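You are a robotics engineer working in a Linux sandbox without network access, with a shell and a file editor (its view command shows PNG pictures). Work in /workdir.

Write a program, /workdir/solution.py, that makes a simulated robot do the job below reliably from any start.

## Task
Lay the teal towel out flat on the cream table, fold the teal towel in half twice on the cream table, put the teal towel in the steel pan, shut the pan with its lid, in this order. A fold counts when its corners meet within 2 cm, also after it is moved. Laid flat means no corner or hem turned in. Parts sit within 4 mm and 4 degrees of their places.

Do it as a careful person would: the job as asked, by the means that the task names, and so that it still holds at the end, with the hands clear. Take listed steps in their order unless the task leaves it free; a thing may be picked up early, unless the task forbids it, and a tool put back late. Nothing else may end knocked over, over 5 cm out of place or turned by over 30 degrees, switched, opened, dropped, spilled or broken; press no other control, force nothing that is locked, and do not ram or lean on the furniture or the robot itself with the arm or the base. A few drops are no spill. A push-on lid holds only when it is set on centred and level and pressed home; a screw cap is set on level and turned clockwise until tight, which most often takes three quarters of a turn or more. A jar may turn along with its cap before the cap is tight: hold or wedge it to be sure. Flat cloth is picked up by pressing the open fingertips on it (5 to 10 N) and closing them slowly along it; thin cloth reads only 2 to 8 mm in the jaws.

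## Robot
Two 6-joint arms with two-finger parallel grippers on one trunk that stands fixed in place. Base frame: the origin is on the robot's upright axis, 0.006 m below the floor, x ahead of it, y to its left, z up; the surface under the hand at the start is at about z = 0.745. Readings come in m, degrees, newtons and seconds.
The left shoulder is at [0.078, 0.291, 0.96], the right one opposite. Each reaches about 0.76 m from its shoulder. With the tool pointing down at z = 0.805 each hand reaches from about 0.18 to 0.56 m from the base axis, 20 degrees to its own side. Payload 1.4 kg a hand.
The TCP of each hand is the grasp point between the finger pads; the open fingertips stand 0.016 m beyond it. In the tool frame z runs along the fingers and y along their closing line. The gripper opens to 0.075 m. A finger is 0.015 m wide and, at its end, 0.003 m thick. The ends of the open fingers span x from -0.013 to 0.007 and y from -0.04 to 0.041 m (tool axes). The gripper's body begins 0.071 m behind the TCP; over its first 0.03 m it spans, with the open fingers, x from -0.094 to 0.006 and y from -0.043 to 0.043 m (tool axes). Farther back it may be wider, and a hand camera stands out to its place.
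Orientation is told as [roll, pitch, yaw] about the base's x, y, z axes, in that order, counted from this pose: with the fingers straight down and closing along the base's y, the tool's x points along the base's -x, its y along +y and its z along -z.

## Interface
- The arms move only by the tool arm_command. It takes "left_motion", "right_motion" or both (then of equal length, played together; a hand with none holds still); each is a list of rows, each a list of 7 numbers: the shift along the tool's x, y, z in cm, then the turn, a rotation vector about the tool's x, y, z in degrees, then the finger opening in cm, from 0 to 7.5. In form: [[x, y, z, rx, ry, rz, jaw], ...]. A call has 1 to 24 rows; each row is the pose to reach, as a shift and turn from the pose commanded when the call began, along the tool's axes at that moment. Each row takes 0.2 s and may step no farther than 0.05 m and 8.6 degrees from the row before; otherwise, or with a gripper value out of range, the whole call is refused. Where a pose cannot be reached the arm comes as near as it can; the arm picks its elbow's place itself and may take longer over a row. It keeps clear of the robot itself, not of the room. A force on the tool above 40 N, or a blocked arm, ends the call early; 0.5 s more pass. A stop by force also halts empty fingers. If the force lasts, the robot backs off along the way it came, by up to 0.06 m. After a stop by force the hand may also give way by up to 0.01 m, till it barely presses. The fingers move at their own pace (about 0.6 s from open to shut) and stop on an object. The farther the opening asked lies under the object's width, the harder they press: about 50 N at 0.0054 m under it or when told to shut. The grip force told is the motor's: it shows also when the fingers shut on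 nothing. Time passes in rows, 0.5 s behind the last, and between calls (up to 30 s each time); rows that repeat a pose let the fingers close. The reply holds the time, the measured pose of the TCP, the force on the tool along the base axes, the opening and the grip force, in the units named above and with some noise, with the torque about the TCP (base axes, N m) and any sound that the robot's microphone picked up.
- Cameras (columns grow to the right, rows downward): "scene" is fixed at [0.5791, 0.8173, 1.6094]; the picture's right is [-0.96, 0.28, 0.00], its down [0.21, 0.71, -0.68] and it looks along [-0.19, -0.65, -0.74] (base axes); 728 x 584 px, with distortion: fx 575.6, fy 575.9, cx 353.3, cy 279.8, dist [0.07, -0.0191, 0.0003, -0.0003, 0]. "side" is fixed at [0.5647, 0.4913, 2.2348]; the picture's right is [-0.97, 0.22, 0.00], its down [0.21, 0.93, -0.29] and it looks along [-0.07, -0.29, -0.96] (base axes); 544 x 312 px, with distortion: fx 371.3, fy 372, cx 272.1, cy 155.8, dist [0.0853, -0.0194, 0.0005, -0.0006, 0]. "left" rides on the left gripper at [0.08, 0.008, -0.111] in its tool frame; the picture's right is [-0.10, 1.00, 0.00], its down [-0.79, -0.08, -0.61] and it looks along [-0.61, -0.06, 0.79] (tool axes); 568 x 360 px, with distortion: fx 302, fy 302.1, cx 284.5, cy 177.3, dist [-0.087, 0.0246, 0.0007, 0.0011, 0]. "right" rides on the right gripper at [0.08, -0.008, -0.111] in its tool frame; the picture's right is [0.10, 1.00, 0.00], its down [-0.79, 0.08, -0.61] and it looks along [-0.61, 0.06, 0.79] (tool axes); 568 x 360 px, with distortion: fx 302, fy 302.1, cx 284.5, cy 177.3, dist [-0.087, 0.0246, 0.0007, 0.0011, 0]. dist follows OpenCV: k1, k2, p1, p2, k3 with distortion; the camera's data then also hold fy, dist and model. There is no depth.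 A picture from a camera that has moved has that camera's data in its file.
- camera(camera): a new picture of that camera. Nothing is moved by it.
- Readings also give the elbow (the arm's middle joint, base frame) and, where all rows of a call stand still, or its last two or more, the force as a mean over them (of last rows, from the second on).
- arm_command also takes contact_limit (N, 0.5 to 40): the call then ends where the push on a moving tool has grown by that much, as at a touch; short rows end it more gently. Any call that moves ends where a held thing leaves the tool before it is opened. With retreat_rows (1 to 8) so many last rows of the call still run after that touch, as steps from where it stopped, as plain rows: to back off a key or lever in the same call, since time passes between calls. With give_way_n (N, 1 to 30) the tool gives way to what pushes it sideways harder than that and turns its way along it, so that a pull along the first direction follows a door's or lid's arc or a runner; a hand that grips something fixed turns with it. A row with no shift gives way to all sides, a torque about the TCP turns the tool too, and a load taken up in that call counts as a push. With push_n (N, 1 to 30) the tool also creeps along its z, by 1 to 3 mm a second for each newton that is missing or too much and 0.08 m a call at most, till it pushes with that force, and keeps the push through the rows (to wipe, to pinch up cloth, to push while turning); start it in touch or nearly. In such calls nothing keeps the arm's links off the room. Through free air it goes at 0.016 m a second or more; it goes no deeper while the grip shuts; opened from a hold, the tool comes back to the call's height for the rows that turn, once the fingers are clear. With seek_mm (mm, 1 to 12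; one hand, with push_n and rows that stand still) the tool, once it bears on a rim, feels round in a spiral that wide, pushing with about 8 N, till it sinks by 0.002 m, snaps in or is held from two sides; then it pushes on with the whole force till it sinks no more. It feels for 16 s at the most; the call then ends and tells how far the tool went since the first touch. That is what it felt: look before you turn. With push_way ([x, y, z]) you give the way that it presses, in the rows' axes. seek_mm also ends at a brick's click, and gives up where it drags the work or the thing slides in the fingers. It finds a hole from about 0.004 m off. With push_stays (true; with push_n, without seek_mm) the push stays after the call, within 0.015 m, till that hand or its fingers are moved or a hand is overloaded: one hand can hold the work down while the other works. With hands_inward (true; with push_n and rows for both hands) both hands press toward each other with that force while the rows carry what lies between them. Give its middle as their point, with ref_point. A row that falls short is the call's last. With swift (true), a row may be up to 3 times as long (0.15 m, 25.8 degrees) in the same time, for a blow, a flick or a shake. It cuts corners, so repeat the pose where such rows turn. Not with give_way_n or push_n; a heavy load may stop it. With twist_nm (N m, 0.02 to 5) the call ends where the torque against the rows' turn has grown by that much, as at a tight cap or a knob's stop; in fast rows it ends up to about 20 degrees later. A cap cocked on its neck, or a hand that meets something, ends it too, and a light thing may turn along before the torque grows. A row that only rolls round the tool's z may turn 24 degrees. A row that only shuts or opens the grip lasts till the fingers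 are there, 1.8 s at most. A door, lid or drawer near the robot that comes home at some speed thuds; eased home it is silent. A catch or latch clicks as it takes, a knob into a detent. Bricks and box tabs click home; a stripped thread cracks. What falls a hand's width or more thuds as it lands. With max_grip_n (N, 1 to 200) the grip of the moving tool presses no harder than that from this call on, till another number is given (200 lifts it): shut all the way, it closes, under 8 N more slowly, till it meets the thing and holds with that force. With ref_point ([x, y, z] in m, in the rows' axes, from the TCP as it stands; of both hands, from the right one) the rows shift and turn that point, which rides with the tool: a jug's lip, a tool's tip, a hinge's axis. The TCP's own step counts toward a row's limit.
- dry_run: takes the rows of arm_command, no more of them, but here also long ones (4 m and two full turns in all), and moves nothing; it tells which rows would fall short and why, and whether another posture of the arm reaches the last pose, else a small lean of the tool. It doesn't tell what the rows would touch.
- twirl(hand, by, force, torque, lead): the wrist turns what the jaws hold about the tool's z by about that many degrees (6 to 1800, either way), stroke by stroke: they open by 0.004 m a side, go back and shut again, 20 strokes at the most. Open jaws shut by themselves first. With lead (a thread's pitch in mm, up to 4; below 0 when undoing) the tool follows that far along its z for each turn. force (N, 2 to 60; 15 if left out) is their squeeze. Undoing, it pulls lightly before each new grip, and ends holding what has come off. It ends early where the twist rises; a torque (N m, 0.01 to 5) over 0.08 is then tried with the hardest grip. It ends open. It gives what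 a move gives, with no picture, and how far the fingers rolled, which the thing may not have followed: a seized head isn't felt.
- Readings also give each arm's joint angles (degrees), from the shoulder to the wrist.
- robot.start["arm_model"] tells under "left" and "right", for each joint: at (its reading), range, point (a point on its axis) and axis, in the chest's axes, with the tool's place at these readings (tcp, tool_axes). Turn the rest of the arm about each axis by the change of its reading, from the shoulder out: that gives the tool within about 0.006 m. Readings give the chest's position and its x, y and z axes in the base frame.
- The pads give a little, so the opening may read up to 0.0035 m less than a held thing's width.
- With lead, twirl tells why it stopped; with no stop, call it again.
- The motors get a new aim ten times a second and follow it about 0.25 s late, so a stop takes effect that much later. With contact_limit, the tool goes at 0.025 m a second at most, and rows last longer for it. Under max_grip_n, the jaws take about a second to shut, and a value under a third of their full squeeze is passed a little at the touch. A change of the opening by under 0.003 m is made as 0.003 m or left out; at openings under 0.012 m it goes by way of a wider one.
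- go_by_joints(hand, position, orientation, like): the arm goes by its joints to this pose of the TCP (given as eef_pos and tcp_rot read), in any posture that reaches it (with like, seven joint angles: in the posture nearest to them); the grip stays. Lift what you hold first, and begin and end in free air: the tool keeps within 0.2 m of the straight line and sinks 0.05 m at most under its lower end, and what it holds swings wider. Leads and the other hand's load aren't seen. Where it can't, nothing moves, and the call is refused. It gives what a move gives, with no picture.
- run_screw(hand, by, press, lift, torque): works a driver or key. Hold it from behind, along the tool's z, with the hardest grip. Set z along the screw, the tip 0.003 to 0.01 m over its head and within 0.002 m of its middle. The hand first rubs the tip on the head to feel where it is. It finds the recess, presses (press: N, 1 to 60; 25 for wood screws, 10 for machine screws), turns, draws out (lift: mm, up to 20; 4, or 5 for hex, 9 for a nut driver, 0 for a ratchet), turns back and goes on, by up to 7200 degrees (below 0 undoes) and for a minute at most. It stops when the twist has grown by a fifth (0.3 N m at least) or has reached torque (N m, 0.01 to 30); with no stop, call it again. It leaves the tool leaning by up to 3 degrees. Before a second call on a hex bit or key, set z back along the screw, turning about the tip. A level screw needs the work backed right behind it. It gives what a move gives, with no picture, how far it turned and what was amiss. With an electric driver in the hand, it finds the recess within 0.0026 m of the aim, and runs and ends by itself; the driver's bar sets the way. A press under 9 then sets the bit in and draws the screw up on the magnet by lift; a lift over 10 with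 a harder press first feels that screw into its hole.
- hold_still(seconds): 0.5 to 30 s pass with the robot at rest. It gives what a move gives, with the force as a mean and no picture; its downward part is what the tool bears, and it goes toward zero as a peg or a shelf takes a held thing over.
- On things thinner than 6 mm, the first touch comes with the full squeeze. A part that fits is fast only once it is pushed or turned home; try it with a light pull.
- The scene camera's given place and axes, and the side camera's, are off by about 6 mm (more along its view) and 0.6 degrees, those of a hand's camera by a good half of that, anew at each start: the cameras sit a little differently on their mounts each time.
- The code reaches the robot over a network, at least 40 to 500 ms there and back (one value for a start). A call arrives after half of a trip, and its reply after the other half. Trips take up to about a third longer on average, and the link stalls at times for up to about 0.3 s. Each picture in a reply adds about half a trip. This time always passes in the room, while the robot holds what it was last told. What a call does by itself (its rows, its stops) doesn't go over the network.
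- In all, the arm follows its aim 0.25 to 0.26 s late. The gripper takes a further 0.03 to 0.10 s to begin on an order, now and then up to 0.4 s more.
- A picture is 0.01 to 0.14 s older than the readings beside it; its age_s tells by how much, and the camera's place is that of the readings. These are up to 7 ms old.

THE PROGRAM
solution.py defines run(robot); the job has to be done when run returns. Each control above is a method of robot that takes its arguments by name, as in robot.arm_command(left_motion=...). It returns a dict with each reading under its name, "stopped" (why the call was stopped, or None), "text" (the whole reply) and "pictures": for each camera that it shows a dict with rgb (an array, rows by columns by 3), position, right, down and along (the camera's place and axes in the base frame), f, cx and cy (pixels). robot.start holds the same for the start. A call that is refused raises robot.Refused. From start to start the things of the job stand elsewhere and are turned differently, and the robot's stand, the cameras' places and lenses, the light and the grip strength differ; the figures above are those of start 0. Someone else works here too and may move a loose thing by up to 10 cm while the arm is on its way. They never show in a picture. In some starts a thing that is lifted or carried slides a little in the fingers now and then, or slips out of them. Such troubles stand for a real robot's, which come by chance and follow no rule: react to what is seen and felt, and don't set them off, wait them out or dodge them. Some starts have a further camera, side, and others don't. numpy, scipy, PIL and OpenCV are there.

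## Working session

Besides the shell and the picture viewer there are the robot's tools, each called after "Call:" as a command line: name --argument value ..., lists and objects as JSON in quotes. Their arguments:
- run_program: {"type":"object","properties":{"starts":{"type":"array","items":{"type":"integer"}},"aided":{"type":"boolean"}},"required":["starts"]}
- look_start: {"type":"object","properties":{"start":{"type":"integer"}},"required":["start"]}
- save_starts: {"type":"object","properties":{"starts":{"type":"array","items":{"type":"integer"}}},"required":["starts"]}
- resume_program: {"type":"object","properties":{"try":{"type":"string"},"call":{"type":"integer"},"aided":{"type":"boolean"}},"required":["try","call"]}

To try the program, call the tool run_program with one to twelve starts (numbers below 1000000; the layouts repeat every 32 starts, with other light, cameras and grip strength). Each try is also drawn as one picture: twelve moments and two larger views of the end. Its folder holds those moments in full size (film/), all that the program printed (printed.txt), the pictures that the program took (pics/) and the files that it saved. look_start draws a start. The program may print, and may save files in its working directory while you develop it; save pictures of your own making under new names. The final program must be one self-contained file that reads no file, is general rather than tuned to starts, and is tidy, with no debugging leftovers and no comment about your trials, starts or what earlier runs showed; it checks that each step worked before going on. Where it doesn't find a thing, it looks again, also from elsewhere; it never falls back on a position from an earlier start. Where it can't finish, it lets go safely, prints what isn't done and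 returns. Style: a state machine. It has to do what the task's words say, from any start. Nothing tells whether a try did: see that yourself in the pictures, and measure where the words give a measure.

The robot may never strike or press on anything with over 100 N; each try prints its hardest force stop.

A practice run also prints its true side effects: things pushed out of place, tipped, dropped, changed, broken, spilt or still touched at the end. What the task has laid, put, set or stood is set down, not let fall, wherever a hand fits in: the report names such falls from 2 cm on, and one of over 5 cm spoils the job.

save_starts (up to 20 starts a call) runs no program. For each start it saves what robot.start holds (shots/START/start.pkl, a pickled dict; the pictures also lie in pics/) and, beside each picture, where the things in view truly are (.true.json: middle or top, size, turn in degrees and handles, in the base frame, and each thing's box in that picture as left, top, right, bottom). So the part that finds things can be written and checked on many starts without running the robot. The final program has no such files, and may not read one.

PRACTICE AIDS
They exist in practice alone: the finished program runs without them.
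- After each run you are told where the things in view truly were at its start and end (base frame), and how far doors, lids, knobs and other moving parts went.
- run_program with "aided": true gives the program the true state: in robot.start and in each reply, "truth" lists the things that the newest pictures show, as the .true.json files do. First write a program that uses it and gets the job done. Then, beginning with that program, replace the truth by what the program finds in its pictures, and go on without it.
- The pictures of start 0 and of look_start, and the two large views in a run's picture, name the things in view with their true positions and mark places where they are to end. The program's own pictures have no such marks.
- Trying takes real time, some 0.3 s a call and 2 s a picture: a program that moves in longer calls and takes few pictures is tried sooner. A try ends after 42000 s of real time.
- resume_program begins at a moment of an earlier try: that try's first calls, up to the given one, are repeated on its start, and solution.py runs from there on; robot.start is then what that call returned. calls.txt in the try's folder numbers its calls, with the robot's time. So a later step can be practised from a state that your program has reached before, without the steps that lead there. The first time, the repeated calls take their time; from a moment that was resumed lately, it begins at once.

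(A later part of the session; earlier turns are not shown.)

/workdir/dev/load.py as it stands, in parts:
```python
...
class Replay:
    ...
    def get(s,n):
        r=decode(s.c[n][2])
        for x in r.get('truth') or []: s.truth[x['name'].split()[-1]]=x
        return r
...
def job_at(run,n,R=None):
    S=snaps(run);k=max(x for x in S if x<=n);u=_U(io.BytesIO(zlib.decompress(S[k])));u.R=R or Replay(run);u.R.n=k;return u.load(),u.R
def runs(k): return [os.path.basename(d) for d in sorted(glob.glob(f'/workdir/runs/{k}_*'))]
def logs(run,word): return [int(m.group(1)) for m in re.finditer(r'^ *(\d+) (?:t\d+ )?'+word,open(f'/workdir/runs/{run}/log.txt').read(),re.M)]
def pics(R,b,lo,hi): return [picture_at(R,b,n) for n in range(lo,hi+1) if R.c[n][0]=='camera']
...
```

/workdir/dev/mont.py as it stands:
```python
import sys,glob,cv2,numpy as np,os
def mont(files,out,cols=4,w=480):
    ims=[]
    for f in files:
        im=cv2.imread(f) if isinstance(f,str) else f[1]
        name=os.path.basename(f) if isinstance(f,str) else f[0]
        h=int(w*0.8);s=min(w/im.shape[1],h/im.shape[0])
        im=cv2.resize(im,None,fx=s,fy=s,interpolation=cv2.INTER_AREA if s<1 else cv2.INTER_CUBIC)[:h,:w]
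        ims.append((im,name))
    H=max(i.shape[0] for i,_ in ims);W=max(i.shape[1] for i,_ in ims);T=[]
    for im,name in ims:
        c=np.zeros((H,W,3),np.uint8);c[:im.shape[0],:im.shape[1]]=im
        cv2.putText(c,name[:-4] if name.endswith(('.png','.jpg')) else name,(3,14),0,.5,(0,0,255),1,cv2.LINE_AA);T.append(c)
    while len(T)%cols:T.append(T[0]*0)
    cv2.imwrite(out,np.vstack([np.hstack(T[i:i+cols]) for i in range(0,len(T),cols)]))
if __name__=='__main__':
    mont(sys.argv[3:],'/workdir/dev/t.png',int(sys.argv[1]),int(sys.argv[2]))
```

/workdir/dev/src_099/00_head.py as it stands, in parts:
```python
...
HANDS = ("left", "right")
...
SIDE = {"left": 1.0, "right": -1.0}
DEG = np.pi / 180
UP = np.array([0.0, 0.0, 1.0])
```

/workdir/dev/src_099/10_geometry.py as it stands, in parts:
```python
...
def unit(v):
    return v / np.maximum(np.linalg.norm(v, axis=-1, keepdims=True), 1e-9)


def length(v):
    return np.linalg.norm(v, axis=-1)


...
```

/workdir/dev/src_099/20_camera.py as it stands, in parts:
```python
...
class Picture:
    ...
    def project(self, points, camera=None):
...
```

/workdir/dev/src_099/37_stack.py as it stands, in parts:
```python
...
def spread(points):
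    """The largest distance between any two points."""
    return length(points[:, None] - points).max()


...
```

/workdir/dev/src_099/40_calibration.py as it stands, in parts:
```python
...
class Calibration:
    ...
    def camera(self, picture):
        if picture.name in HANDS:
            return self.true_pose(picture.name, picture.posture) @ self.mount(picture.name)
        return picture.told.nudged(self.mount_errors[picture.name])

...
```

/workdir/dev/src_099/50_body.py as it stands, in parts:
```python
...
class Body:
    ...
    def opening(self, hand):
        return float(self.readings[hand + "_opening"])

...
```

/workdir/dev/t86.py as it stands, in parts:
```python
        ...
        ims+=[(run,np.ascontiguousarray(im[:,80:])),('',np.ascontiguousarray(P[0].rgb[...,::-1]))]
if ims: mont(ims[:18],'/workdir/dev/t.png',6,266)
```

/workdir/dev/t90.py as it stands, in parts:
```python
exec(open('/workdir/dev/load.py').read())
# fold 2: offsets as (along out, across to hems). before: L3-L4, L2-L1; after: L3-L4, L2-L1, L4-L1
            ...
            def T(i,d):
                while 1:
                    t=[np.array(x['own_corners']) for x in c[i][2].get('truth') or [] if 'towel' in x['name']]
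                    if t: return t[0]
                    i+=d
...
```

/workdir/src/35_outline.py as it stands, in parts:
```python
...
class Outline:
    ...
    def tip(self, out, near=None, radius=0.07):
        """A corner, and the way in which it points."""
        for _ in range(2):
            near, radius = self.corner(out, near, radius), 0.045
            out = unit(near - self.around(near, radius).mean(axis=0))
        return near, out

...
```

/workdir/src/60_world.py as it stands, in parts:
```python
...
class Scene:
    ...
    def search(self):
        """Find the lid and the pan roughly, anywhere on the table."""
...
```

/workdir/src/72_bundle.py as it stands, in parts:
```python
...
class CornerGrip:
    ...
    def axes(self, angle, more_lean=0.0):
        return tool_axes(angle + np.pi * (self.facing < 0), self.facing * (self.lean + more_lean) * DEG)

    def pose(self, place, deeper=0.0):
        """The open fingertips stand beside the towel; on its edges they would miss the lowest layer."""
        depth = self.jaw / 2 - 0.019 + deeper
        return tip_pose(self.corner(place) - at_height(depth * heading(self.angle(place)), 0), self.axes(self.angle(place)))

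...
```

```bash
cd /workdir && cat src/60_world.py src/40_calibration.py
```

```text
# ---------------------------------------------------------------- what is known of the table

class Scene:
    """The table, the lid and the pan, and the looks that keep their places up to date."""

    SURE, LIKELY = 0.7, 0.5

    def __init__(self, body):
        self.body = body
        self.table_z = 0.74
        self.places = {}
        self.table = None

    def clear_view(self, points):
        """Draw the arms in so that the scene camera sees these points."""
        camera = self.body.lenses["scene"].told.p
        goals = {}
        for hand in HANDS:
            def cost(swing):
                balls = arm_balls(hand, rest_posture(hand, swing))
                gaps = segment_distance(balls[:, None, :3], points[None], camera) - balls[:, 3:]
                return np.mean(gaps.min(axis=0) < 0.02) + 0.03 * abs(swing - 15 * DEG)

            goals[hand] = rest_posture(hand, min(np.arange(-30, 121, 15) * DEG, key=cost))
        self.body.travel(goals, JAW_OPEN)

    def sighting(self, hand, target, axes, distance):
        """The pose from which the hand's camera has the target between the open fingertips."""
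        lens = self.body.calibration.mount(hand).p
        return Pose(target - axes @ (lens + distance * unit(np.array([0.008, 0, FINGERTIP]) - lens)), axes)

    def viewpoints(self, hand, target, distances):
        """Postures in free air from which a hand sees the target."""
        slants = np.array([-24, -12, 0, 12, 24]) * DEG
        poses = (self.sighting(hand, target, turn([aside, -ahead, 0]) @ tool_axes(yaw * DEG), distance)
                 for yaw, ahead, aside, distance in itertools.product(range(-140, 141, 20), slants, slants, distances))
        return [posture_for(hand, pose) for pose in poses
                if pose.p[2] > self.table_z + 0.13 and pose.p[0] < 0.62 and self.body.reaches(hand, pose, 7 * DEG)]

    def view(self, hand, target, distance, slant=0.0):
        """A picture of a place on the table from above; slant is the level part of the unit vector to the camera."""
        body, target = self.body, at_height(target, self.table_z)
        options = [q for q in self.viewpoints(hand, target, (distance, 1.25 * distance)) if body.has_room(hand, forward(hand, q)[0])]
        now = {name: body.posture(name) for name in HANDS}

        def cost(posture):
            sight = (forward(hand, posture)[0] @ body.calibration.mount(hand)).p - target
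            return (length(unit(sight)[:2] - slant) + length(sight) + 0.12 * length(posture - now[hand])
                    + max(0.0, abs(posture[4]) - 20 * DEG) + 2 * (arms_gap({**now, hand: posture}) < 0.05))

        if options:
            body.travel({hand: min(options, key=cost)}, JAW_OPEN)
        return body.look(hand)

    def low_view(self, hand, target, out):
        """A picture of an edge of the towel from the side out, as flat as there is room for; None if there is none."""
        body, target = self.body, at_height(target, self.table_z)
        for lean, distance in itertools.product((28, 22, 16, 10), (0.225, 0.26)):
            pose = self.sighting(hand, target, tool_axes(bearing(-out), lean * DEG), distance)
            way = [pose.shifted(UP * 0.08), pose]
            if self.gap_to_things(pose, JAW_OPEN) > 0.015 and all(body.reaches(hand, p) and body.has_room(hand, p) for p in way):
                for step in way:
                    body.go_to(hand, step, JAW_OPEN)
                picture = body.look(hand)
                body.go_to(hand, way[0])
                return self.without_walls(picture)
        return None

    def close_view(self, hand, target, slant=0.0):
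        return self.without_walls(self.view(hand, target, 0.29, slant))

    def without_walls(self, picture):
        """Mask the walls of the pan, which mirror the towel."""
        before, picture.hidden = picture.hidden, np.zeros_like(picture.hidden)
        for wall in SOLIDS["pan"]:
            picture.hide_hull(self.places["pan"].to_base(box_corners(wall + [[-0.003], [0.003]])))
        picture.towel[picture.hidden > 0] = 0
        picture.hidden |= before
        return picture

    def gap_to_things(self, pose, jaw, names=("lid", "pan")):
        """How far a hand at this pose is from the lid and from the pan."""
        balls = np.vstack([HAND_BALLS[:2] + [0, side * jaw / 2, 0, -0.004] for side in (1, -1)] + [HAND_BALLS[2:]])
        return min(box_gap(self.places[name].from_base(pose.to_base(balls[:, :3])), balls[:, 3], box)
                   for name in names for box in SOLIDS[name])

    def floor(self, spot):
        """The height of what a towel lies on there."""
        return self.table_z + SOLIDS["lid"][0, 1, 2] * (outside(self.places["lid"], OUTER_HALF, spot) < 0)

    def tour(self, hand, targets):
        """Pictures of each target from postures as unlike as can be."""
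        chosen = []
        away = rest_posture(OTHER[hand], 70 * DEG)
        for target, count in targets:
            options = [q for q in self.viewpoints(hand, target, (0.36, 0.46, 0.6))
                       if arms_gap({hand: q, OTHER[hand]: away}) > 0.04]
            for _ in range(count if options else 0):
                chosen.append(max(options, key=lambda q: min([length((q - c) * [1, 1, 1, 1, 1.5, 1]) for c in chosen] + [2])
                                  - 3 * length(forward(hand, q)[0].p - target)))
        pictures = []
        while chosen:
            chosen.sort(key=lambda q: -np.abs(q - self.body.posture(hand)).max())
            self.body.travel({hand: chosen.pop(), OTHER[hand]: away}, JAW_OPEN)
            pictures.append(self.body.look(hand))
        return pictures

    def search(self):
        """Find the lid and the pan roughly, anywhere on the table."""
        area = at_height(plan_grid((0.42, 0), 0, 0.6, 0.1)[:, 3:10].reshape(-1, 2), self.table_z)
        self.clear_view(area)
        found = {}
        pictures = [self.body.look("scene")]
        for swing in (-35, 0, 35, 70, None):
            for picture, name in itertools.product(pictures, FRAMES):
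                score, place = search_frame(picture, name, self.table_z,
                                            avoid=found["lid"][1] if name == "pan" and "lid" in found else None)
                if score > found.get(name, (0.45,))[0]:
                    found[name] = (score, place)
            if swing is None or len(found) == 2 and min(score for score, _ in found.values()) > 0.55:
                break
            self.body.travel({hand: rest_posture(hand, swing * DEG) for hand in HANDS})
            pictures = [self.body.look(hand) for hand in HANDS]
        if len(found) < 2:
            raise StepFailed("the lid or the pan wasn't found")
        self.places = {name: place for name, (_, place) in found.items()}

    def calibrate(self):
        """Look at the lid and the pan with every camera, and fit one true frame to it all."""
        self.search()
        pictures = [self.body.look("scene")]
        for hand in HANDS:
            near, far = sorted((place.p for place in self.places.values()), key=lambda p: length(p - SHOULDER[hand]))
            pictures += self.tour(hand, [(far, 3), (near, 4)])
        self.fit_to(pictures)
        self.table = find_table(pictures, self.places)

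    def camera_fixes(self, name, pictures, known, doubt):
        """Place a thing by the first of the known cameras that sees it well, and then all cameras by the thing."""
        showing = [p for p in pictures if p.name == "scene" or length(p.project(self.places[name].p) - p.middle) < 150]
        for picture in sorted(showing, key=lambda p: length((p.camera.p - self.places[name].p)[:2])):
            if picture.name in known and self.locate(name, [picture]):
                break
        return [fix_camera(p, name, self.places[name], doubt if p.name in known else 8) for p in showing]

    def fit_to(self, pictures):
        """First by the lid, which is hard to mistake, then by both things."""
        fixes, misfits = [], []
        for names, doubt in ((["lid"], 8), (FRAMES, 4), (FRAMES, 1.5)):
            known = {fix.picture.name for fix in fixes} | {"scene"}
            fixes = [fix for name in names for fix in self.camera_fixes(name, pictures, known, doubt) if fix]
            if fixes:
                self.places, misfits = self.body.calibration.fit(fixes, self.places, pictures)
                self.table_z = self.places["lid"].p[2]
        agreeing = Counter(fix.picture.name for fix, misfit in zip(fixes, misfits) if misfit < 5)
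        if min(agreeing[hand] for hand in HANDS) < 2:
            raise StepFailed("the cameras don't agree")

    def nearer_hand(self, point):
        return min(HANDS, key=lambda hand: length((point[:2] - SHOULDER[hand][:2])))

    def locate(self, name, pictures):
        """Bring a thing's place up to date; False if the pictures don't show it near its last place."""
        known = self.places[name]
        place, share = refine_place(pictures, name, known)
        if share < self.SURE or length(place.p - known.p) > 0.01:
            other = next(self.places[key] for key in FRAMES if key != name)
            for picture in pictures:
                score, rough = search_frame(picture, name, self.table_z, known.p, 0.36, avoid=other)
                if rough is not None:
                    anew, agreeing = refine_place(pictures, name, rough, (9, 5, 3))
                    if agreeing > share + (-0.05 if score > 0.62 else 0.1):
                        place, share = anew, agreeing
        if share > self.LIKELY:
            self.places[name] = place
        return share > self.LIKELY

    def has_moved(self, name):
        """Whether the scene camera shows a thing at another place than its last."""
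        known = self.places[name]
        self.locate(name, [self.body.look("scene")])
        if length(self.places[name].p - known.p) < 0.015 and abs(wrap(self.places[name].yaw - known.yaw, np.pi)) < 4 * DEG:
            self.places[name] = known
        return self.places[name] is not known

    def find(self, name):
        """Look at a thing from close by and, if it isn't there, search for it."""
        for distance in (0.4, 0.55, 0.45):
            centre = self.places[name].p
            if self.locate(name, [self.view(self.nearer_hand(centre), centre, distance)]):
                return self.places[name]
            if distance > 0.5:
                self.search()
        raise StepFailed(f"the {name} wasn't found")

    def showing_towel(self, pictures):
        """These pictures and, until one shows the towel, more: of the inside of the pan, then of the rest of the table."""
        for spot in [self.places["pan"].p, *(np.array([0.4, y]) for y in (0.0, -0.3, 0.3, -0.55, 0.55))]:
            with suppress(StepFailed):
                Outline(pictures, self.table_z, self.table.p, 0.65)
                break
            pictures = pictures + [self.view(self.nearer_hand(spot), spot, 0.45)]
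        return pictures

    def survey(self, pictures, height, centre, beside):
        """The towel's outline, with further looks at the parts that these pictures don't show."""
        for _ in range(4):
            outline = Outline(pictures, self.table_z + height, centre, 0.65, True, beside)
            if len(outline.cut_off) < 12:
                break
            spot = outline.cut_off[length(outline.cut_off - outline.cells.mean(axis=0)).argmax()]
            pictures = pictures + [self.view(self.nearer_hand(spot), spot, 0.38)]
        return outline

    def overview(self, centre):
        """A picture of the table with the arms out of the way; things that were moved are found anew."""
        around = plan_grid(centre, 0, 0.28, 0.07).reshape(-1, 2)
        rims = [border(place.p, place.yaw, OUTER_HALF)[::5] for place in self.places.values()]
        self.clear_view(at_height(np.vstack([around] + rims), self.table_z))
        picture = self.body.look("scene")
        for name in FRAMES:
            if not self.locate(name, [picture]):
                centre = self.places[name].p
                self.locate(name, [self.view(self.nearer_hand(centre), centre, 0.45)])
        for wall in SOLIDS["pan"]:
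            picture.hide_hull(self.places["pan"].to_base(box_corners(wall)))
        return picture


# ---------------------------------------------------------------- self-calibration

TIP_CORNERS = np.array([[0.006, 0.039, FINGERTIP], [0.006, -0.039, FINGERTIP]])


class Calibration:
    """How far the joints and the cameras truly lie from what is told of them."""

    ARM_SPREAD = np.r_[np.array([0.6, 0.4, 0.4, 2, 2, 2]) * DEG, 0.002, 0.002, 0.002]
    MOUNT_SPREAD = np.array([0.003, 0.003, 0.006, 0.4 * DEG, 0.4 * DEG, 0.4 * DEG])
    PLAY = np.repeat([0.0015, 0.2 * DEG], 3)

    def __init__(self, mounts):
        self.mounts = mounts
        self.joint_errors = {hand: np.zeros(6) for hand in HANDS}
        self.arm_shifts = {hand: np.zeros(3) for hand in HANDS}
        self.mount_errors = {name: np.zeros(6) for name in HANDS + ("scene",)}

    def true_pose(self, hand, read_posture):
        return forward(hand, read_posture + self.joint_errors[hand])[0].shifted(self.arm_shifts[hand])

    def read_posture(self, hand, true_pose):
        return posture_for(hand, true_pose.shifted(-self.arm_shifts[hand])) - self.joint_errors[hand]

    def mount(self, hand):
        return self.mounts[hand].nudged(self.mount_errors[hand])

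    def camera(self, picture):
        if picture.name in HANDS:
            return self.true_pose(picture.name, picture.posture) @ self.mount(picture.name)
        return picture.told.nudged(self.mount_errors[picture.name])

    def find_fingertips(self, pictures):
        """Pairs of an open fingertip and its pixel; only the fingers are dark in all of a hand's pictures."""
        brightest = np.max([picture.smooth.mean(axis=2) for picture in pictures], axis=0)
        found = []
        for tip in TIP_CORNERS:
            left, top = pictures[0].project(tip, self.mounts[pictures[0].name]).astype(int) - 35
            patch = brightest[top:top + 85, left:left + 70]
            labels, _ = ndimage.label(patch < (np.percentile(patch, 80) + np.percentile(patch[-15:], 10)) / 2)
            finger = labels[-1][labels[-1] > 0]
            if finger.size:
                rows, columns = np.nonzero(labels == np.bincount(finger).argmax())
                end = rows <= rows.min() + 1
                if rows.min() > 3 and end.sum() < 20:
                    found.append((tip, np.array([left + columns[end].mean(), top + rows.min() - 0.5])))
        return found

    def adopt(self, x):
        """Take on errors given in units of their spread. In mid reach the TCP is read nearly true."""
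        for hand, errors in zip(HANDS, x[:30].reshape(2, 15)):
            arm = errors[:9] * self.ARM_SPREAD
            middle = Pose(np.array([0.4, 0.2 * SIDE[hand], 0.85]), TOOL_DOWN)
            self.joint_errors[hand] = arm[:6]
            self.arm_shifts[hand] = arm[6:] + middle.p - forward(hand, posture_for(hand, middle) + arm[:6])[0].p
            self.mount_errors[hand] = errors[9:] * self.MOUNT_SPREAD
        self.mount_errors["scene"] = x[30:36] * self.MOUNT_SPREAD * 1.7

    def fit(self, fixes, places, pictures):
        """Fit all errors, the things' places and the table's height; gives the places and each fix's misfit."""
        tips = [(own[0], *found) for own in ([p for p in pictures if p.name == hand] for hand in HANDS) if own
                for found in self.find_fingertips(own)]
        weights = [np.linalg.inv(np.linalg.cholesky(fix.covariance + np.diag(self.PLAY ** 2) * (fix.picture.name in HANDS)))
                   for fix in fixes]

        def placed(x):
            return {name: places[name].nudged(np.r_[0.05 * shift[:2], 0.02 * x[36], 0, 0, 0.1 * shift[2]])
                    for name, shift in zip(places, x[37:].reshape(-1, 3))}

        def misfits(x):
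            self.adopt(x)
            moved = placed(x)
            errors = [(moved[fix.name] @ fix.camera).inverse() @ self.camera(fix.picture) for fix in fixes]
            return np.array([weight @ np.r_[e.p, turn_vector(e.axes)] for weight, e in zip(weights, errors)])

        def residuals(x, scale):
            misfit = misfits(x)
            sizes = length(misfit)[:, None] + 1e-9
            return np.concatenate([(misfit * robust(sizes, scale) / sizes).ravel(), x]
                                  + [robust((p.project(tip, self.mount(p.name)) - pixel) / 1.5, scale) for p, tip, pixel in tips])

        best = np.zeros(37 + 3 * len(places))
        for scale in (12, 3):
            best = least_squares(residuals, best, args=(scale,), max_nfev=25, ftol=1e-4).x
        remaining = length(misfits(best))
        for picture in pictures:
            picture.camera = self.camera(picture)
        return placed(best), remaining
```

```bash
cd /workdir && for s in 57 60 61 62 59 63 64; do echo "== $s"; awk '/FOLD_AGAIN/{l=""} / (pair|held2|fold2) /{l=l "\n" $0} /GAP.* at /{if(l){print l; l=""}}' runs/110_start$s/log.txt | sed 's/  */ /g; s/, /,/g' | tr '\n' ';' | cut -c1-600; echo; done
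```

```text
== 57
; 304 pair 12 0 [[2,-2],[0,2]]; 317 held2 o4.2 [[40,-9,1],[40,3,15]]; 320 fold2 left 0 -40 [458,172] depth 12 aside 40 open 0.0042; 323 pair 3 None [[-10,6],[-2,3]]; 326 held2 o4.0 [[41,0,-5],[41,7,10]];

== 60
; 257 pair 1 4 [[-4,0],[1,1]]; 270 held2 o4.1 [[34,-9,8],[41,-6,13]]; 273 fold2 left 0 -30 [466,107] depth 14 aside 37 open 0.0041; 280 pair 2 14 [[-12,9],[0,11]]; 282 held2 o3.9 [[35,-2,7],[42,4,12]];

== 61
; 272 pair 1 1 [[0,-5],[0,-4]]; 285 held2 o4.2 [[32,-19,-6],[40,-1,13]]; 288 fold2 left 0 -35 [449,195] depth 12 aside 41 open 0.0042; 291 pair 2 None [[-12,10],[-3,7]]; 293 held2 o4.2 [[29,-22,10],[40,5,15]];

== 62
; 220 pair 2 1 [[2,-1],[1,1]]; 233 held2 o4.1 [[34,-19,-2],[41,-5,14]]; 236 fold2 left 0 -30 [455,132] depth 14 aside 34 open 0.0041; 243 pair 2 6 [[-6,4],[0,2]]; 245 held2 o3.7 [[47,-5,-1],[41,5,11]];; 568 pair 1 8 [[-7,2],[2,0]]; 581 held2 o4.1 [[32,-9,4],[42,-7,11]]; 584 fold2 left 0 -30 [456,123] depth 10 aside 42 open 0.0041; 591 pair 3 1 [[-4,1],[-1,3]]; 593 held2 o3.7 [[29,-8,9],[46,3,5]];

== 59
; 231 pair 2 1 [[0,2],[-3,1]]; 244 held2 o4.0 [[39,-20,0],[40,-9,12]]; 247 fold2 left 0 -40 [471,150] depth 9 aside 43 open 0.004; 254 pair 12 0 [[5,1],[-7,3]]; 257 held2 o4.0 [[39,-16,8],[42,1,12]];

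== 63
; 220 pair 13 1 [[4,-1],[0,2]]; 233 held2 o4.2 [[44,-16,-1],[41,-2,15]]; 236 fold2 left 0 -30 [454,127] depth 10 aside 43 open 0.0042; 243 pair 2 10 [[-7,6],[2,5]]; 245 held2 o4.2 [[46,2,5],[41,6,12]];

== 64
; 216 pair 0 2 [[1,0],[5,1]]; 229 held2 o4.0 [[39,-9,9],[44,-5,14]]; 232 fold2 left 0 -40 [460,148] depth 14 aside 39 open 0.004; 239 pair 3 9 [[-6,1],[2,0]]; 242 held2 o3.5 [[36,-11,10],[41,6,11]];
```

```bash
cd /workdir && cat > dev/t92.py <<'E'
exec(open('/workdir/dev/load.py').read())
# crops round the true corners, with the truth projected by the calibrated camera
ims=[]
for a in sys.argv[1:]:
    run,rng=a.split(':');run=run.replace('_','_start');lo,hi=map(int,rng.split('-'));job,R=job_at(run,hi)
    for p in pics(R,job.body,lo,hi):
        C=np.array(R.truth['towel']['own_corners']);px=p.project(C);ok=(px>0).all(1)&(px<p.rgb.shape[1::-1]).all(1)
        if not ok.any(): continue
        c=px[ok][length(px[ok]-p.middle).argmin()];im=cv2.warpAffine(p.rgb,np.array([[3,0,165-3*c[0]],[0,3,165-3*c[1]]]),(330,330))
        for q in px[ok]: cv2.circle(im,tuple(np.round(165+3*(q-c)).astype(int)),2,(255,0,0),-1)
        cv2.putText(im,f"{run[9:]} {p.n} {p.name[0]}",(4,14),0,.5,(0,0,0),1);ims.append(im);print(run,p.n,p.name,np.round(1000*(p.camera.p-C[ok][0])),np.round(p.posture/DEG) if p.name in HANDS else '')
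while len(ims)%4: ims.append(0*ims[0])
cv2.imwrite('dev/t.png',np.vstack([np.hstack(ims[i:i+4]) for i in range(0,len(ims),4)])[...,::-1])
E
python dev/t92.py 110_60:274-280 110_61:289-291 110_57:321-323 110_63:237-243 110_62:237-243
```

```text
110_start60 276 right [-98.  29. 276.] [ 38.  42.  73.  43.  19. 102.]
110_start60 279 right [  23. -181.  123.] [ 33.  54.  65.  38.  23. -52.]
110_start61 291 right [-135.   -2.  261.] [47. 54. 54. 50. 15. 93.]
110_start57 323 right [-131.   -3.  256.] [42. 60. 44. 61. 19. 84.]
110_start63 239 right [-97.  33. 275.] [ 39.  46.  65.  50.  19. 104.]
110_start63 242 right [   9. -184.  114.] [ 35.  53.  68.  39.  23. -50.]
110_start62 239 right [-97.  27. 269.] [ 40.  53.  53.  61.  16. 106.]
110_start62 242 right [  17. -187.  108.] [ 36.  62.  51.  52.  20. -48.]
```

View /workdir/dev/t.png

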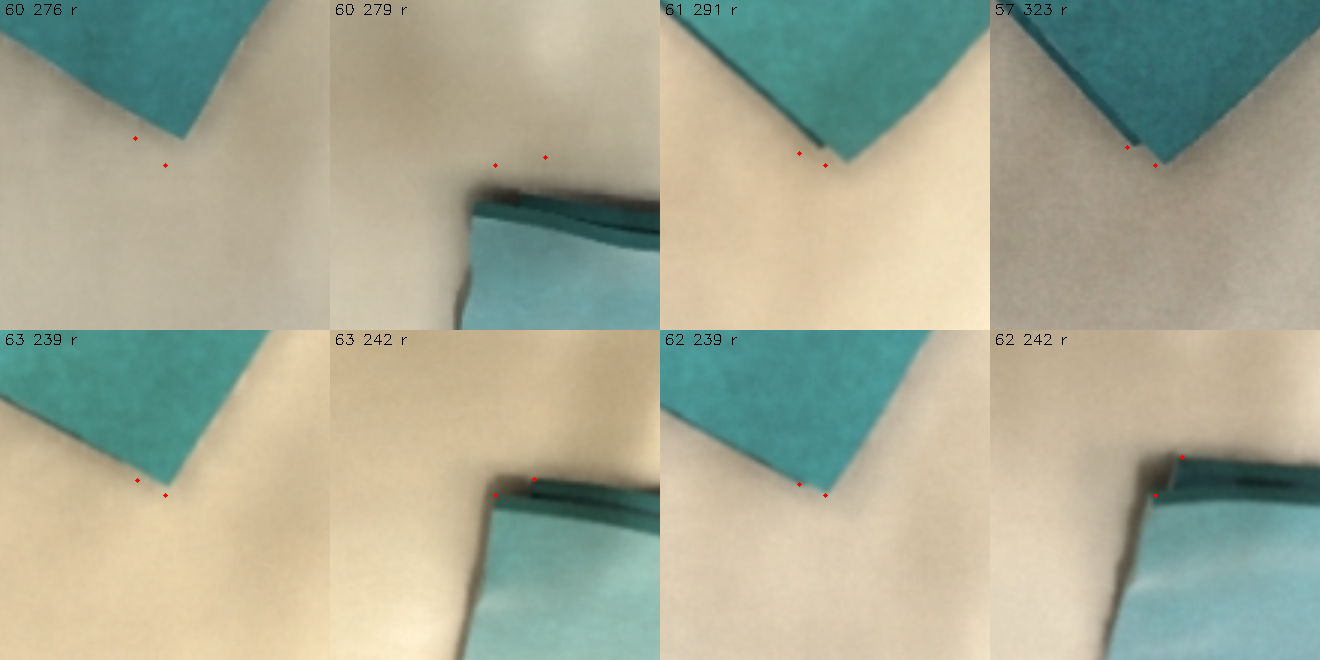

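```bash
cd /workdir && cat > dev/t93.py <<'E'
exec(open('/workdir/dev/load.py').read())
# where the top pair ends, from the fingertips at release (along out, across to hems)
M=lambda v:','.join('%d'%x for x in np.round(np.asarray(v)*1000))
A=[]
for k in sys.argv[1:]:
 for run in runs(k):
    R=None;H=logs(run,'held2');F2=logs(run,'fold2')
    for n in [h for h in H if any(0<h-f<14 for f in F2)]:
        job,R=job_at(run,n,R);b=job.body;c=R.c
        def T(i):
            while 1:
                t=[np.array(x['own_corners']) for x in c[i][2].get('truth') or [] if 'towel' in x['name']]
                if t: return t[0]
                i-=1
        m=n
        while 'left_opening' not in c[m][2]: m-=1
        b.readings=c[m][2];hand=min(HANDS,key=b.opening);Q=T(n+4);Q=Q[np.argsort(Q[:,2]),:2]
        if spread(Q)>.06: continue
        F=np.c_[-SIDE[hand]*job.shape.along,job.shape.across];t=b.tip(hand);D=(Q-t[:2])@F;ax=b.pose(hand).axes
        A.append(np.r_[D[2:].mean(0),D[:2].mean(0)]);print(run[9:],n,hand[0],f"t{np.arcsin(abs(ax[2,1]))/DEG:.0f} l{ax[2,0]/DEG:.0f} z{(t[2]-job.scene.table_z)*1e3:.0f}",*map(M,D),'top',M(D[2:].mean(0)),'low',M(D[:2].mean(0)))
print(M(np.mean(A,0)),'sd',M(np.std(A,0)))
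E
python dev/t93.py 110
```

```text
43 303 l t6 l-10 z24 6,43 2,50 12,40 -6,46 top 3,43 low 4,47
43 586 l t12 l-10 z28 5,40 7,34 15,36 -3,44 top 6,40 low 6,37
56 234 l t17 l-10 z23 9,39 10,38 11,44 -9,47 top 1,45 low 10,38
56 563 l t12 l-4 z23 14,42 13,48 26,43 10,49 top 18,46 low 13,45
57 326 l t40 l-3 z24 17,28 14,37 17,41 -2,44 top 8,43 low 16,33
58 399 r t30 l-2 z27 13,39 12,42 21,46 7,38 top 14,42 low 13,41
59 257 l t40 l-3 z26 9,52 12,39 16,43 7,44 top 12,44 low 11,45
60 282 l t28 l-4 z26 26,31 29,41 22,42 11,35 top 17,38 low 28,36
61 293 l t35 l-3 z25 20,31 18,40 18,43 4,42 top 11,43 low 19,35
62 245 l t30 l-2 z19 13,35 11,41 15,44 -4,49 top 5,47 low 12,38
62 593 l t29 l-3 z25 8,38 9,44 13,47 2,36 top 7,41 low 8,41
63 245 l t29 l-3 z27 12,40 12,49 23,44 8,48 top 15,46 low 12,44
64 242 l t39 l-3 z23 9,43 8,51 16,40 6,38 top 11,39 low 8,47
10,43,12,41 sd 5,3,6,5
```

```bash
cd /workdir && grep -h "CHECK_PAN" runs/110_start{57,58,62,63,59,43}/log.txt | tr '\n' ';'; echo; grep -h -A4 "CHECK_PAN" runs/110_start{57,58,62,63,59,64,43,56}/log.txt runs/098_start{33,41,40}/log.txt runs/099_start50/log.txt | grep shape | sed 's/GAP \([0-9]*\).*/GAP \1/; s/open.*/open/; s/gaps.*/gaps/; s/, /,/g; s/  */ /g'; cat dev/show.py | head -20
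```

```text
384 t800 CHECK_PAN ;412 t848 CHECK_PAN ;442 t732 CHECK_PAN ;656 t1241 CHECK_PAN ;685 t1283 CHECK_PAN ;305 t564 CHECK_PAN ;334 t606 CHECK_PAN ;361 t640 CHECK_PAN ;816 t1456 CHECK_PAN ;318 t514 CHECK_PAN ;345 t550 CHECK_PAN ;374 t638 CHECK_PAN ;686 t1174 CHECK_PAN ;714 t1211 CHECK_PAN ;
 390 shape [556,-343] yaw -112 area 0.034 size [183,243] w [168,126] l [217,222] ang [121,127,96,84] rag 17 | open
 418 shape [527,-336] yaw -112 area 0.032 size [180,244] w [170,109] l [212,229] ang [97,124,101,97] rag 21 | open
 448 shape [446,-510] yaw -44 area 0.033 size [151,258] w [137,139] l [220,228] ang [94,85,95,134] rag 20 | open
 662 shape [519,-419] yaw -178 area 0.034 size [175,242] w [150,129] l [225,236] ang [111,117,104,79] rag 21 | open
 693 shape [521,-412] yaw -180 area 0.034 size [174,244] w [149,130] l [226,237] ang [120,112,102,83] rag 22 | open
 311 shape [436,-398] yaw 158 area 0.035 size [176,249] w [159,138] l [208,222] ang [121,147,99,115] rag 17 | open
 340 shape [438,-398] yaw 156 area 0.033 size [172,250] w [160,119] l [209,224] ang [109,147,96,98] rag 17 | open
 367 shape [441,-401] yaw 153 area 0.032 size [170,254] w [158,108] l [207,224] ang [98,155,101,95] rag 23 | open
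 822 shape [435,-402] yaw 154 area 0.031 size [150,248] w [109,90] l [237,245] ang [109,133,112,81] rag 34 | open
 324 shape [420,-382] yaw -184 area 0.032 size [156,227] w [144,133] l [222,214] ang [105,111,98,72] rag 13 | GAP 17
 351 shape [423,-378] yaw 172 area 0.031 size [157,226] w [146,131] l [223,205] ang [107,107,98,73] rag 15 | GAP 17
 310 shape [468,-301] yaw -64 area 0.032 size [159,222] w [147,141] l [211,210] ang [111,120,99,85] rag 11 | GAP 16
 338 shape [461,-303] yaw -67 area 0.033 size [159,226] w [147,143] l [209,214] ang [113,120,100,93] rag 10 | GAP 12
 380 shape [386,-463] yaw -142 area 0.032 size [158,226] w [146,149] l [209,217] ang [106,111,113,84] rag 10 | GAP 14
 692 shape [408,-456] yaw -145 area 0.032 size [160,237] w [149,123] l [209,209] ang [100,109,118,141] rag 15 | GAP 34
 720 shape [408,-461] yaw -143 area 0.032 size [159,241] w [146,115] l [210,222] ang [102,113,108,119] rag 17 | GAP 34
 315 shape [537,-405] yaw -91 area 0.033 size [156,241] w [146,139] l [208,231] ang [104,122,97,85] rag 17 | GAP 26
 344 shape [541,-413] yaw -91 area 0.032 size [156,241] w [147,126] l [210,231] ang [101,118,98,102] rag 16 | GAP 33
 372 shape [538,-410] yaw -95 area 0.033 size [156,243] w [147,133] l [212,234] ang [100,118,93,85] rag 16 | GAP 42
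 642 shape [531,-409] yaw -100 area 0.031 size [156,230] w [148,110] l [218,213] ang [106,115,113,104] rag 22 | GAP 18
 671 shape [525,-406] yaw -101 area 0.032 size [155,241] w [148,102] l [217,229] ang [103,117,121,111] rag 21 | GAP 40
 312 shape [429,-293] yaw -158 area 0.033 size [153,230] w [144,143] l [213,217] ang [111,116,103,97] rag 7 | GAP 8
 358 shape [453,-313] yaw -107 area 0.032 size [153,230] w [143,143] l [213,217] ang [121,113,110,82] rag 8 | GAP 14
 635 shape [531,-296] yaw -178 area 0.032 size [153,236] w [145,133] l [218,224] ang [109,107,111,91] rag 9 | GAP 35
 303 shape [425,-540] yaw -75 area 0.034 size [156,236] w [143,146] l [221,226] ang [92,106,113,109] rag 8 | GAP 17
exec(open('/workdir/dev/load.py').read())
# usage: show.py cols w run:from-to[:cam] ...
ims=[]
for a in sys.argv[3:]:
    a=a.split(':');C=calls(a[0].replace('_','_start'))
    for part in a[1].split(','):
        lo,hi=(part.split('-')*2)[:2]
        for n in range(int(lo),min(int(hi)+1,len(C))):
            for k,v in C[n][2]['pictures'].items():
                if len(a)>2 and k[0] not in a[2]:continue
                im=cv2.imdecode(v['rgb'],1)[...,::-1]
                if k=='scene' and len(a)>2 and 'z' in a[2]:
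                    p=Picture(k,dict(v,rgb=im[...,::-1]));lab,m=ndimage.label(p.towel)
                    if m:
                        r,c=np.nonzero(lab==np.bincount(lab.ravel())[1:].argmax()+1);w=max(130,np.ptp(c)//2+15,int(np.ptp(r)*.63)+15);h=int(w*.8)
                        im=np.pad(im,((300,300),(300,300),(0,0)));y=(r.min()+r.max())//2+300;x=(c.min()+c.max())//2+300;im=im[y-h:y+h,x-w:x+w]
                if k!='scene' and len(a)>2 and 'c' in a[2]:im=im[10:270,122:447]
                ims.append((f'{a[0]} {n}',np.ascontiguousarray(im)))
mont(ims,'/workdir/dev/t.png',int(sys.argv[1]),int(sys.argv[2]))
```

```bash
cd /workdir && cat > dev/t94.py <<'E'
import re,sys,glob,numpy as np
o=[]
for k in sys.argv[1:]:
  for f in sorted(glob.glob(f'/workdir/runs/{k}_*/log.txt')):
    for l in open(f):
        if m:=re.search(r'size \[(\d+), (\d+)\] w \[(\d+), (\d+)\].*rag (\d+)',l): sz=f"{m[1]}x{m[2]}w{min(int(m[3]),int(m[4]))}r{m[5]}"
        if m:=re.search(r' (CHECK_\w+)',l): st=m[1][6]
        if m:=re.search(r'(\d+) stack (\S+?)c\d+ true (\d+)',l): o.append((st,int(m[3]),f"{m[3]}:{m[2]} {sz} {f.split('/')[3][9:]}@{m[1]}"))
for s in 'FP': print(s,' | '.join(x[2] for x in sorted(o) if x[0]==s))
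E
python dev/t94.py 110; diff dev/src_099/72_bundle.py src/72_bundle.py | grep '^<' | head -40
```

```text
F 13:10n8l5 154x230w135r7 59@293 | 13:15n10l9 151x234w142r5 59@273 | 14:11n6l2 150x227w136r9 43@662 | 14:13n3l8 152x235w141r8 62@631 | 14:14n11l9 152x238w139r10 64@279 | 14:14n12l9 152x236w135r11 64@259 | 14:9n1l8 155x223w139r9 56@611 | 16:14n1l8 152x234w143r6 62@610 | 16:14n5l9 149x238w137r10 63@281 | 16:17n6l10 153x236w139r7 63@261 | 16:18n7l4 151x234w132r13 62@328 | 16:19n6l8 151x225w141r7 61@371 | 17:15n1l8 150x227w131r14 58@415 | 17:19n5l2 149x235w135r6 62@349 | 17:19n6l6 151x229w136r8 56@580 | 18:17n5l6 148x231w140r6 43@350 | 18:19n0l10 146x230w134r9 60@387 | 18:20n6l1 150x230w134r7 43@632 | 19:18n11l10 152x232w140r9 43@319 | 19:18n3l12 153x234w144r8 60@300 | 19:20n0l0 147x222w136r7 60@355 | 19:21n7l7 147x231w136r7 61@339 | 19:22n13l- 151x230w141r6 61@307 | 19:22n2l11 147x237w136r12 60@322 | 20:18n5l8 157x230w139r6 56@284 | 20:20n7l3 150x232w141r6 43@602 | 21:20n2l4 154x238w138r8 56@251 | 21:23n6l6 154x234w132r11 62@296 | 22:18n5l9 152x238w135r12 62@262 | 23:16n2l13 156x241w140r11 57@359 | 25:16n4l- 152x244w137r12 57@338 | 169:10n2l7 163x249w136r19 63@771 | 169:9n5l6 161x250w137r18 63@791
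P 12:16n7l- 159x226w143r10 64@344 | 14:18n0l- 158x226w146r10 43@386 | 16:19n0l- 159x222w141r11 64@316 | 17:14n6l- 157x226w131r15 59@357 | 17:7n3l- 156x227w133r13 59@330 | 18:9n1l- 156x230w110r22 56@648 | 26:21n15l- 156x241w139r17 56@321 | 33:26n16l- 156x241w126r16 56@350 | 34:18n24l- 160x237w123r15 43@698 | 34:29n25l- 159x241w115r17 43@726 | 40:5n10l- 155x241w102r21 56@677 | 42:30n18l- 156x243w133r16 56@378 | 198:4n2l- 175x242w129r21 62@668 | 203:7n2l- 174x244w130r22 62@699 | 210:18n1l- 183x243w126r17 57@396 | 224:7n4l- 180x244w109r21 57@424 | 226:23n1l- 176x249w138r17 63@317 | 231:26n20l- 172x250w119r17 63@346 | 237:29n20l- 170x254w108r23 63@373 | 237:4n2l- 150x248w90r34 63@828 | 262:11n5l- 151x258w137r20 58@455
<     """The fingers squeeze the open corner from both sides into a ridge, which keeps its layers together.
<     def pose(self, place, depth=0.033):
<     # The fingertips on their way down to a place: across, along, height, and their lean and twist in degrees.
<     LANDING = np.array([(0.015, -0.13, 0.3, 0, 10), (0.015, -0.13, 0.17, 0, 10), (-0.005, -0.06, 0.142, 0, 10),
<                         (-0.04, 0.02, 0.11, 0, 15), (-0.014, 0.047, 0.085, 0, 18), (0.03, 0.075, 0.055, 0, 11),
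<                         (0.06, 0.097, 0.015, 0, 0)])
<     LIFTING = np.array([(0.052, 0.089, 0.02, 0, 0), (0.052, 0.08, 0.06, 0, 0), (0.025, 0.05, 0.15, 0, 0), (0, 0.02, 0.28, 0, 0)])
<     FULL, RELEASE_JAW = 0.0128, 0.06
<     def grips(self, hand, end, place):
<             options = (CornerGrip(hand, end, facing, lean) for lean in sorted(range(-20, 31, 5), key=abs))
<             yield from itertools.islice((grip for grip in options if self.hands.fits(hand, grip.pose(place), JAW_OPEN)), 1)
<     def poses(self, grip, place, rows):
<                 for x, y, z, lean, twist in rows]
<                 rows = self.LANDING + [0, 0, 0, lean, 0]
<                 last = self.poses(grip, goal, rows[-1:])[0]
<                     return departure + abs(grip.lean), self.poses(grip, goal, np.vstack([rows[:1], refined(rows)]))
<         hands, out = self.hands, heading(grip.angle(place))
<         for depth in (0.033, 0.036, 0.039):
<             expected = grip.corner(place)[:2]
<             corner = hands.hover(grip.hand, grip.pose(place), 2.5 * CLOTH).corner(out, expected)
<             place = place.shifted(at_height(corner - expected, 0))
<             hands.press(grip.hand, [grip.pose(place, depth)] * 13, JAW_OPEN, 4, self.SQUEEZE)
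<             dbg_end("took", grip, place)
<             if self.body.opening(grip.hand) > self.FULL:
<                 return place
<         raise StepFailed("the fingers didn't get hold of all layers")
<         self.hands.put_down({hand: np.zeros(2)}, 0.015, self.RELEASE_JAW)
<         place = self.take(grip, place)
<         way = [grip.pose(place).towards(grip.pose(goal), share).shifted(UP * 0.018) for share in np.linspace(0, 1, 6)]
<         self.hands.guide({grip.hand: way}, 0.3)
<         self.let_go(grip.hand)
<         if VARIANT(2):
<             self.body.play({grip.hand: [(None, 0.0)] * 2}, max_grip_n=28)
<             dbg("harder", self.body.opening(grip.hand))
<         poses = self.poses(grip, place, refined(self.LIFTING))
<         postures = np.linspace(posture_for(grip.hand, poses[-1]), posture_for(grip.hand, over), 10)[1:]
<         self.hands.guide({grip.hand: poses + [forward(grip.hand, posture)[0] for posture in postures]}, 0.4)
<         lost = self.body.opening(hand) < self.FULL - 0.002
<         dbg("laid", self.body.opening(hand))
<         if lost:
```

```bash
cd /workdir && cat > dev/t95.py <<'E'
exec(open('/workdir/dev/load.py').read())
# corner squeezes: per call (depth of L1, tip z, Fz); then corners (aside, depth, z) after
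M=lambda v:','.join(map(str,np.round(np.asarray(v)*1000).astype(int)))
for k in sys.argv[2:]:
 for run in runs(k):
    R=None
    for n in logs(run,'took o')[:int(sys.argv[1])]:
        job,R=job_at(run,n,R);b=job.body;z=job.scene.table_z
        T=lambda i:next((np.array(x['own_corners']) for x in R.c[i][2].get('truth') or [] if 'towel' in x['name']),None)
        hand='left' if R.c[n-1][2]['left_opening']<.03 else 'right'
        P=[i for i in range(n-9,n) if 'push_n' in R.c[i][1]];o=[]
        for i in range(P[0]-3,n):
            b.readings=R.c[i][2];p=b.pose(hand);t=b.tip(hand);C=T(i)
            if not o: k2=np.argsort(C[:,2]);ax=np.c_[p.axes[:,1],unit(p.axes[:,0]*[1,1,0])*np.sign((C.mean(0)-t)@p.axes[:,0]),UP];t0=t;C0=C;f=np.sign(ax[:,1]@-p.axes[:,0])
            if i==P[0]: pre=' '.join(M(v[:2]) for v in (C[k2]-t)@ax)+' mv'+M((C-C0)[k2]@ax[:,1])
            if i<=P[-1]: o.append(f"{M(np.r_[-((t-t0)@ax)[1],t[2]-z])}{'P' if i in P else 'F'}{b.readings[hand+'_wrist_force'][2]:.0f}")
        print(f"{run[9:]:2} {n:4} {hand[0]}{f:+.0f} l{p.axes[2,0]/DEG:.0f} o{b.opening(hand)*1000:4.1f}",*o,'|',pre,'|',' '.join(M(v) for v in (T(n)[k2]-t)@ax))
E
python dev/t95.py 1 110 098 099 | cut -d'|' -f1,2
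```

```text
43  333 r+1 l1 o 8.4 0,20F1 0,12F1 2,3F1 1,0P3 1,0P-0 2,-1P11 | 1,16 9,19 -5,19 13,10 mv-1,0,1,0 
56  266 r+1 l1 o 5.5 0,19F1 1,11F-0 -1,3F1 -1,0P3 0,1P1 -1,-2P9 | -9,6 -10,6 -7,11 9,-1 mv0,0,0,0 
57  375 r-1 l-15 o 8.6 0,18F0 0,11F1 0,4F4 0,4P4 -1,4P0 0,3P9 | 8,13 -1,18 -3,23 -18,12 mv0,0,0,1 
58  433 r+1 l-0 o 6.2 0,19F1 0,12F2 0,3F1 -1,1P3 1,2P0 0,2P-0 -1,-1P10 | -3,7 -5,8 -2,17 -5,1 mv0,0,0,0 
59  309 r-1 l-10 o 8.6 0,20F-0 1,12F1 1,6F2 1,6P3 0,4P12 | -2,20 9,13 10,19 3,14 mv0,-1,0,0 
60  336 l+1 l0 o 6.1 0,20F1 -1,12F0 -1,3F1 -2,1P4 -4,-1P11 | -7,8 -1,18 4,12 7,0 mv0,-1,0,0 
61  320 l+1 l1 o 4.8 0,20F1 2,12F1 2,4F1 1,-1P5 0,-2P12 | -12,11 -4,15 -2,18 7,7 mv0,0,0,0 
62  277 l+1 l0 o 5.9 0,20F-0 0,10F1 0,3F-1 0,-1P4 2,0P0 1,0P-1 0,-2P10 | -5,8 1,10 0,15 17,5 mv0,0,0,0 
63  296 r-1 l-0 o11.1 0,17F1 0,11F0 1,3F1 1,0P3 0,-3P12 | 4,16 -4,21 7,26 -7,18 mv-1,-2,-1,-1 
64  295 r-1 l-14 o 8.8 0,17F1 1,11F0 2,2F3 2,2P4 0,3P0 0,0P11 | 1,15 -5,20 9,18 4,9 mv0,0,0,0 
33  265 l+1 l1 o15.7 0,18F0 0,11F3 0,8F3 0,7P4 0,4P12 | 3,28 6,31 2,32 4,22 mv0,0,0,1 
35  434 l+1 l1 o14.7 0,19F0 0,12F2 0,9F3 0,8P5 -1,10P1 -2,5P10 | 5,31 6,34 -3,31 15,27 mv-1,0,-1,1 
36  361 l+1 l0 o 9.6 0,19F0 -1,12F2 -1,8F4 -1,7P4 -3,3P13 | 24,11 25,12 2,26 16,22 mv0,0,-1,0 
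37  583 r-1 l0 o11.8 0,20F1 0,12F1 0,8F4 0,8P4 -2,4P12 | 4,35 5,21 7,40 -4,32 mv0,-1,1,1 
40  588 l+1 l0 o14.7 0,19F0 0,12F2 0,9F2 0,8P5 -3,2P12 | 6,24 0,22 2,28 4,13 mv0,1,-1,1 
41  311 l+1 l1 o15.0 0,19F1 1,11F1 1,7F3 1,6P4 -1,0P11 | 2,22 1,24 -1,29 1,17 mv0,0,-1,1 
44  539 l+1 l0 o13.7 0,19F2 0,12F0 0,9F4 0,8P5 -1,5P13 | 8,32 -4,29 0,32 11,23 mv0,0,0,1 
34  682 l+1 l-1 o 8.5 0,19F1 0,13F1 0,9F4 -1,8P3 -1,-1P0 -4,-2P10 | 7,20 1,8 -2,28 12,23 mv0,-1,-1,1 
43  600 r-1 l0 o15.6 0,18F2 0,11F1 0,7F2 0,6P4 -5,3P11 | -6,28 2,23 -1,35 -20,28 mv0,1,-1,1 
48  577 l+1 l1 o14.5 0,19F0 1,13F1 1,7F2 1,5P5 0,2P13 | 5,26 9,33 3,32 2,21 mv0,0,-1,1 
49  535 l+1 l0 o15.2 0,19F1 0,11F1 0,7F2 0,6P4 0,2P11 | -7,20 0,27 0,33 3,23 mv0,1,0,1 
50  289 r+1 l0 o15.0 0,19F1 0,11F0 -1,6F2 -1,5P4 -1,0P12 | -6,22 -4,21 -2,30 -10,17 mv0,1,0,1 
53  431 r+1 l0 o11.8 0,15F-0 0,13F2 -1,10F3 -1,8P5 -9,-2P12 | -11,20 -6,19 -3,28 -18,20 mv0,0,0,1 
```

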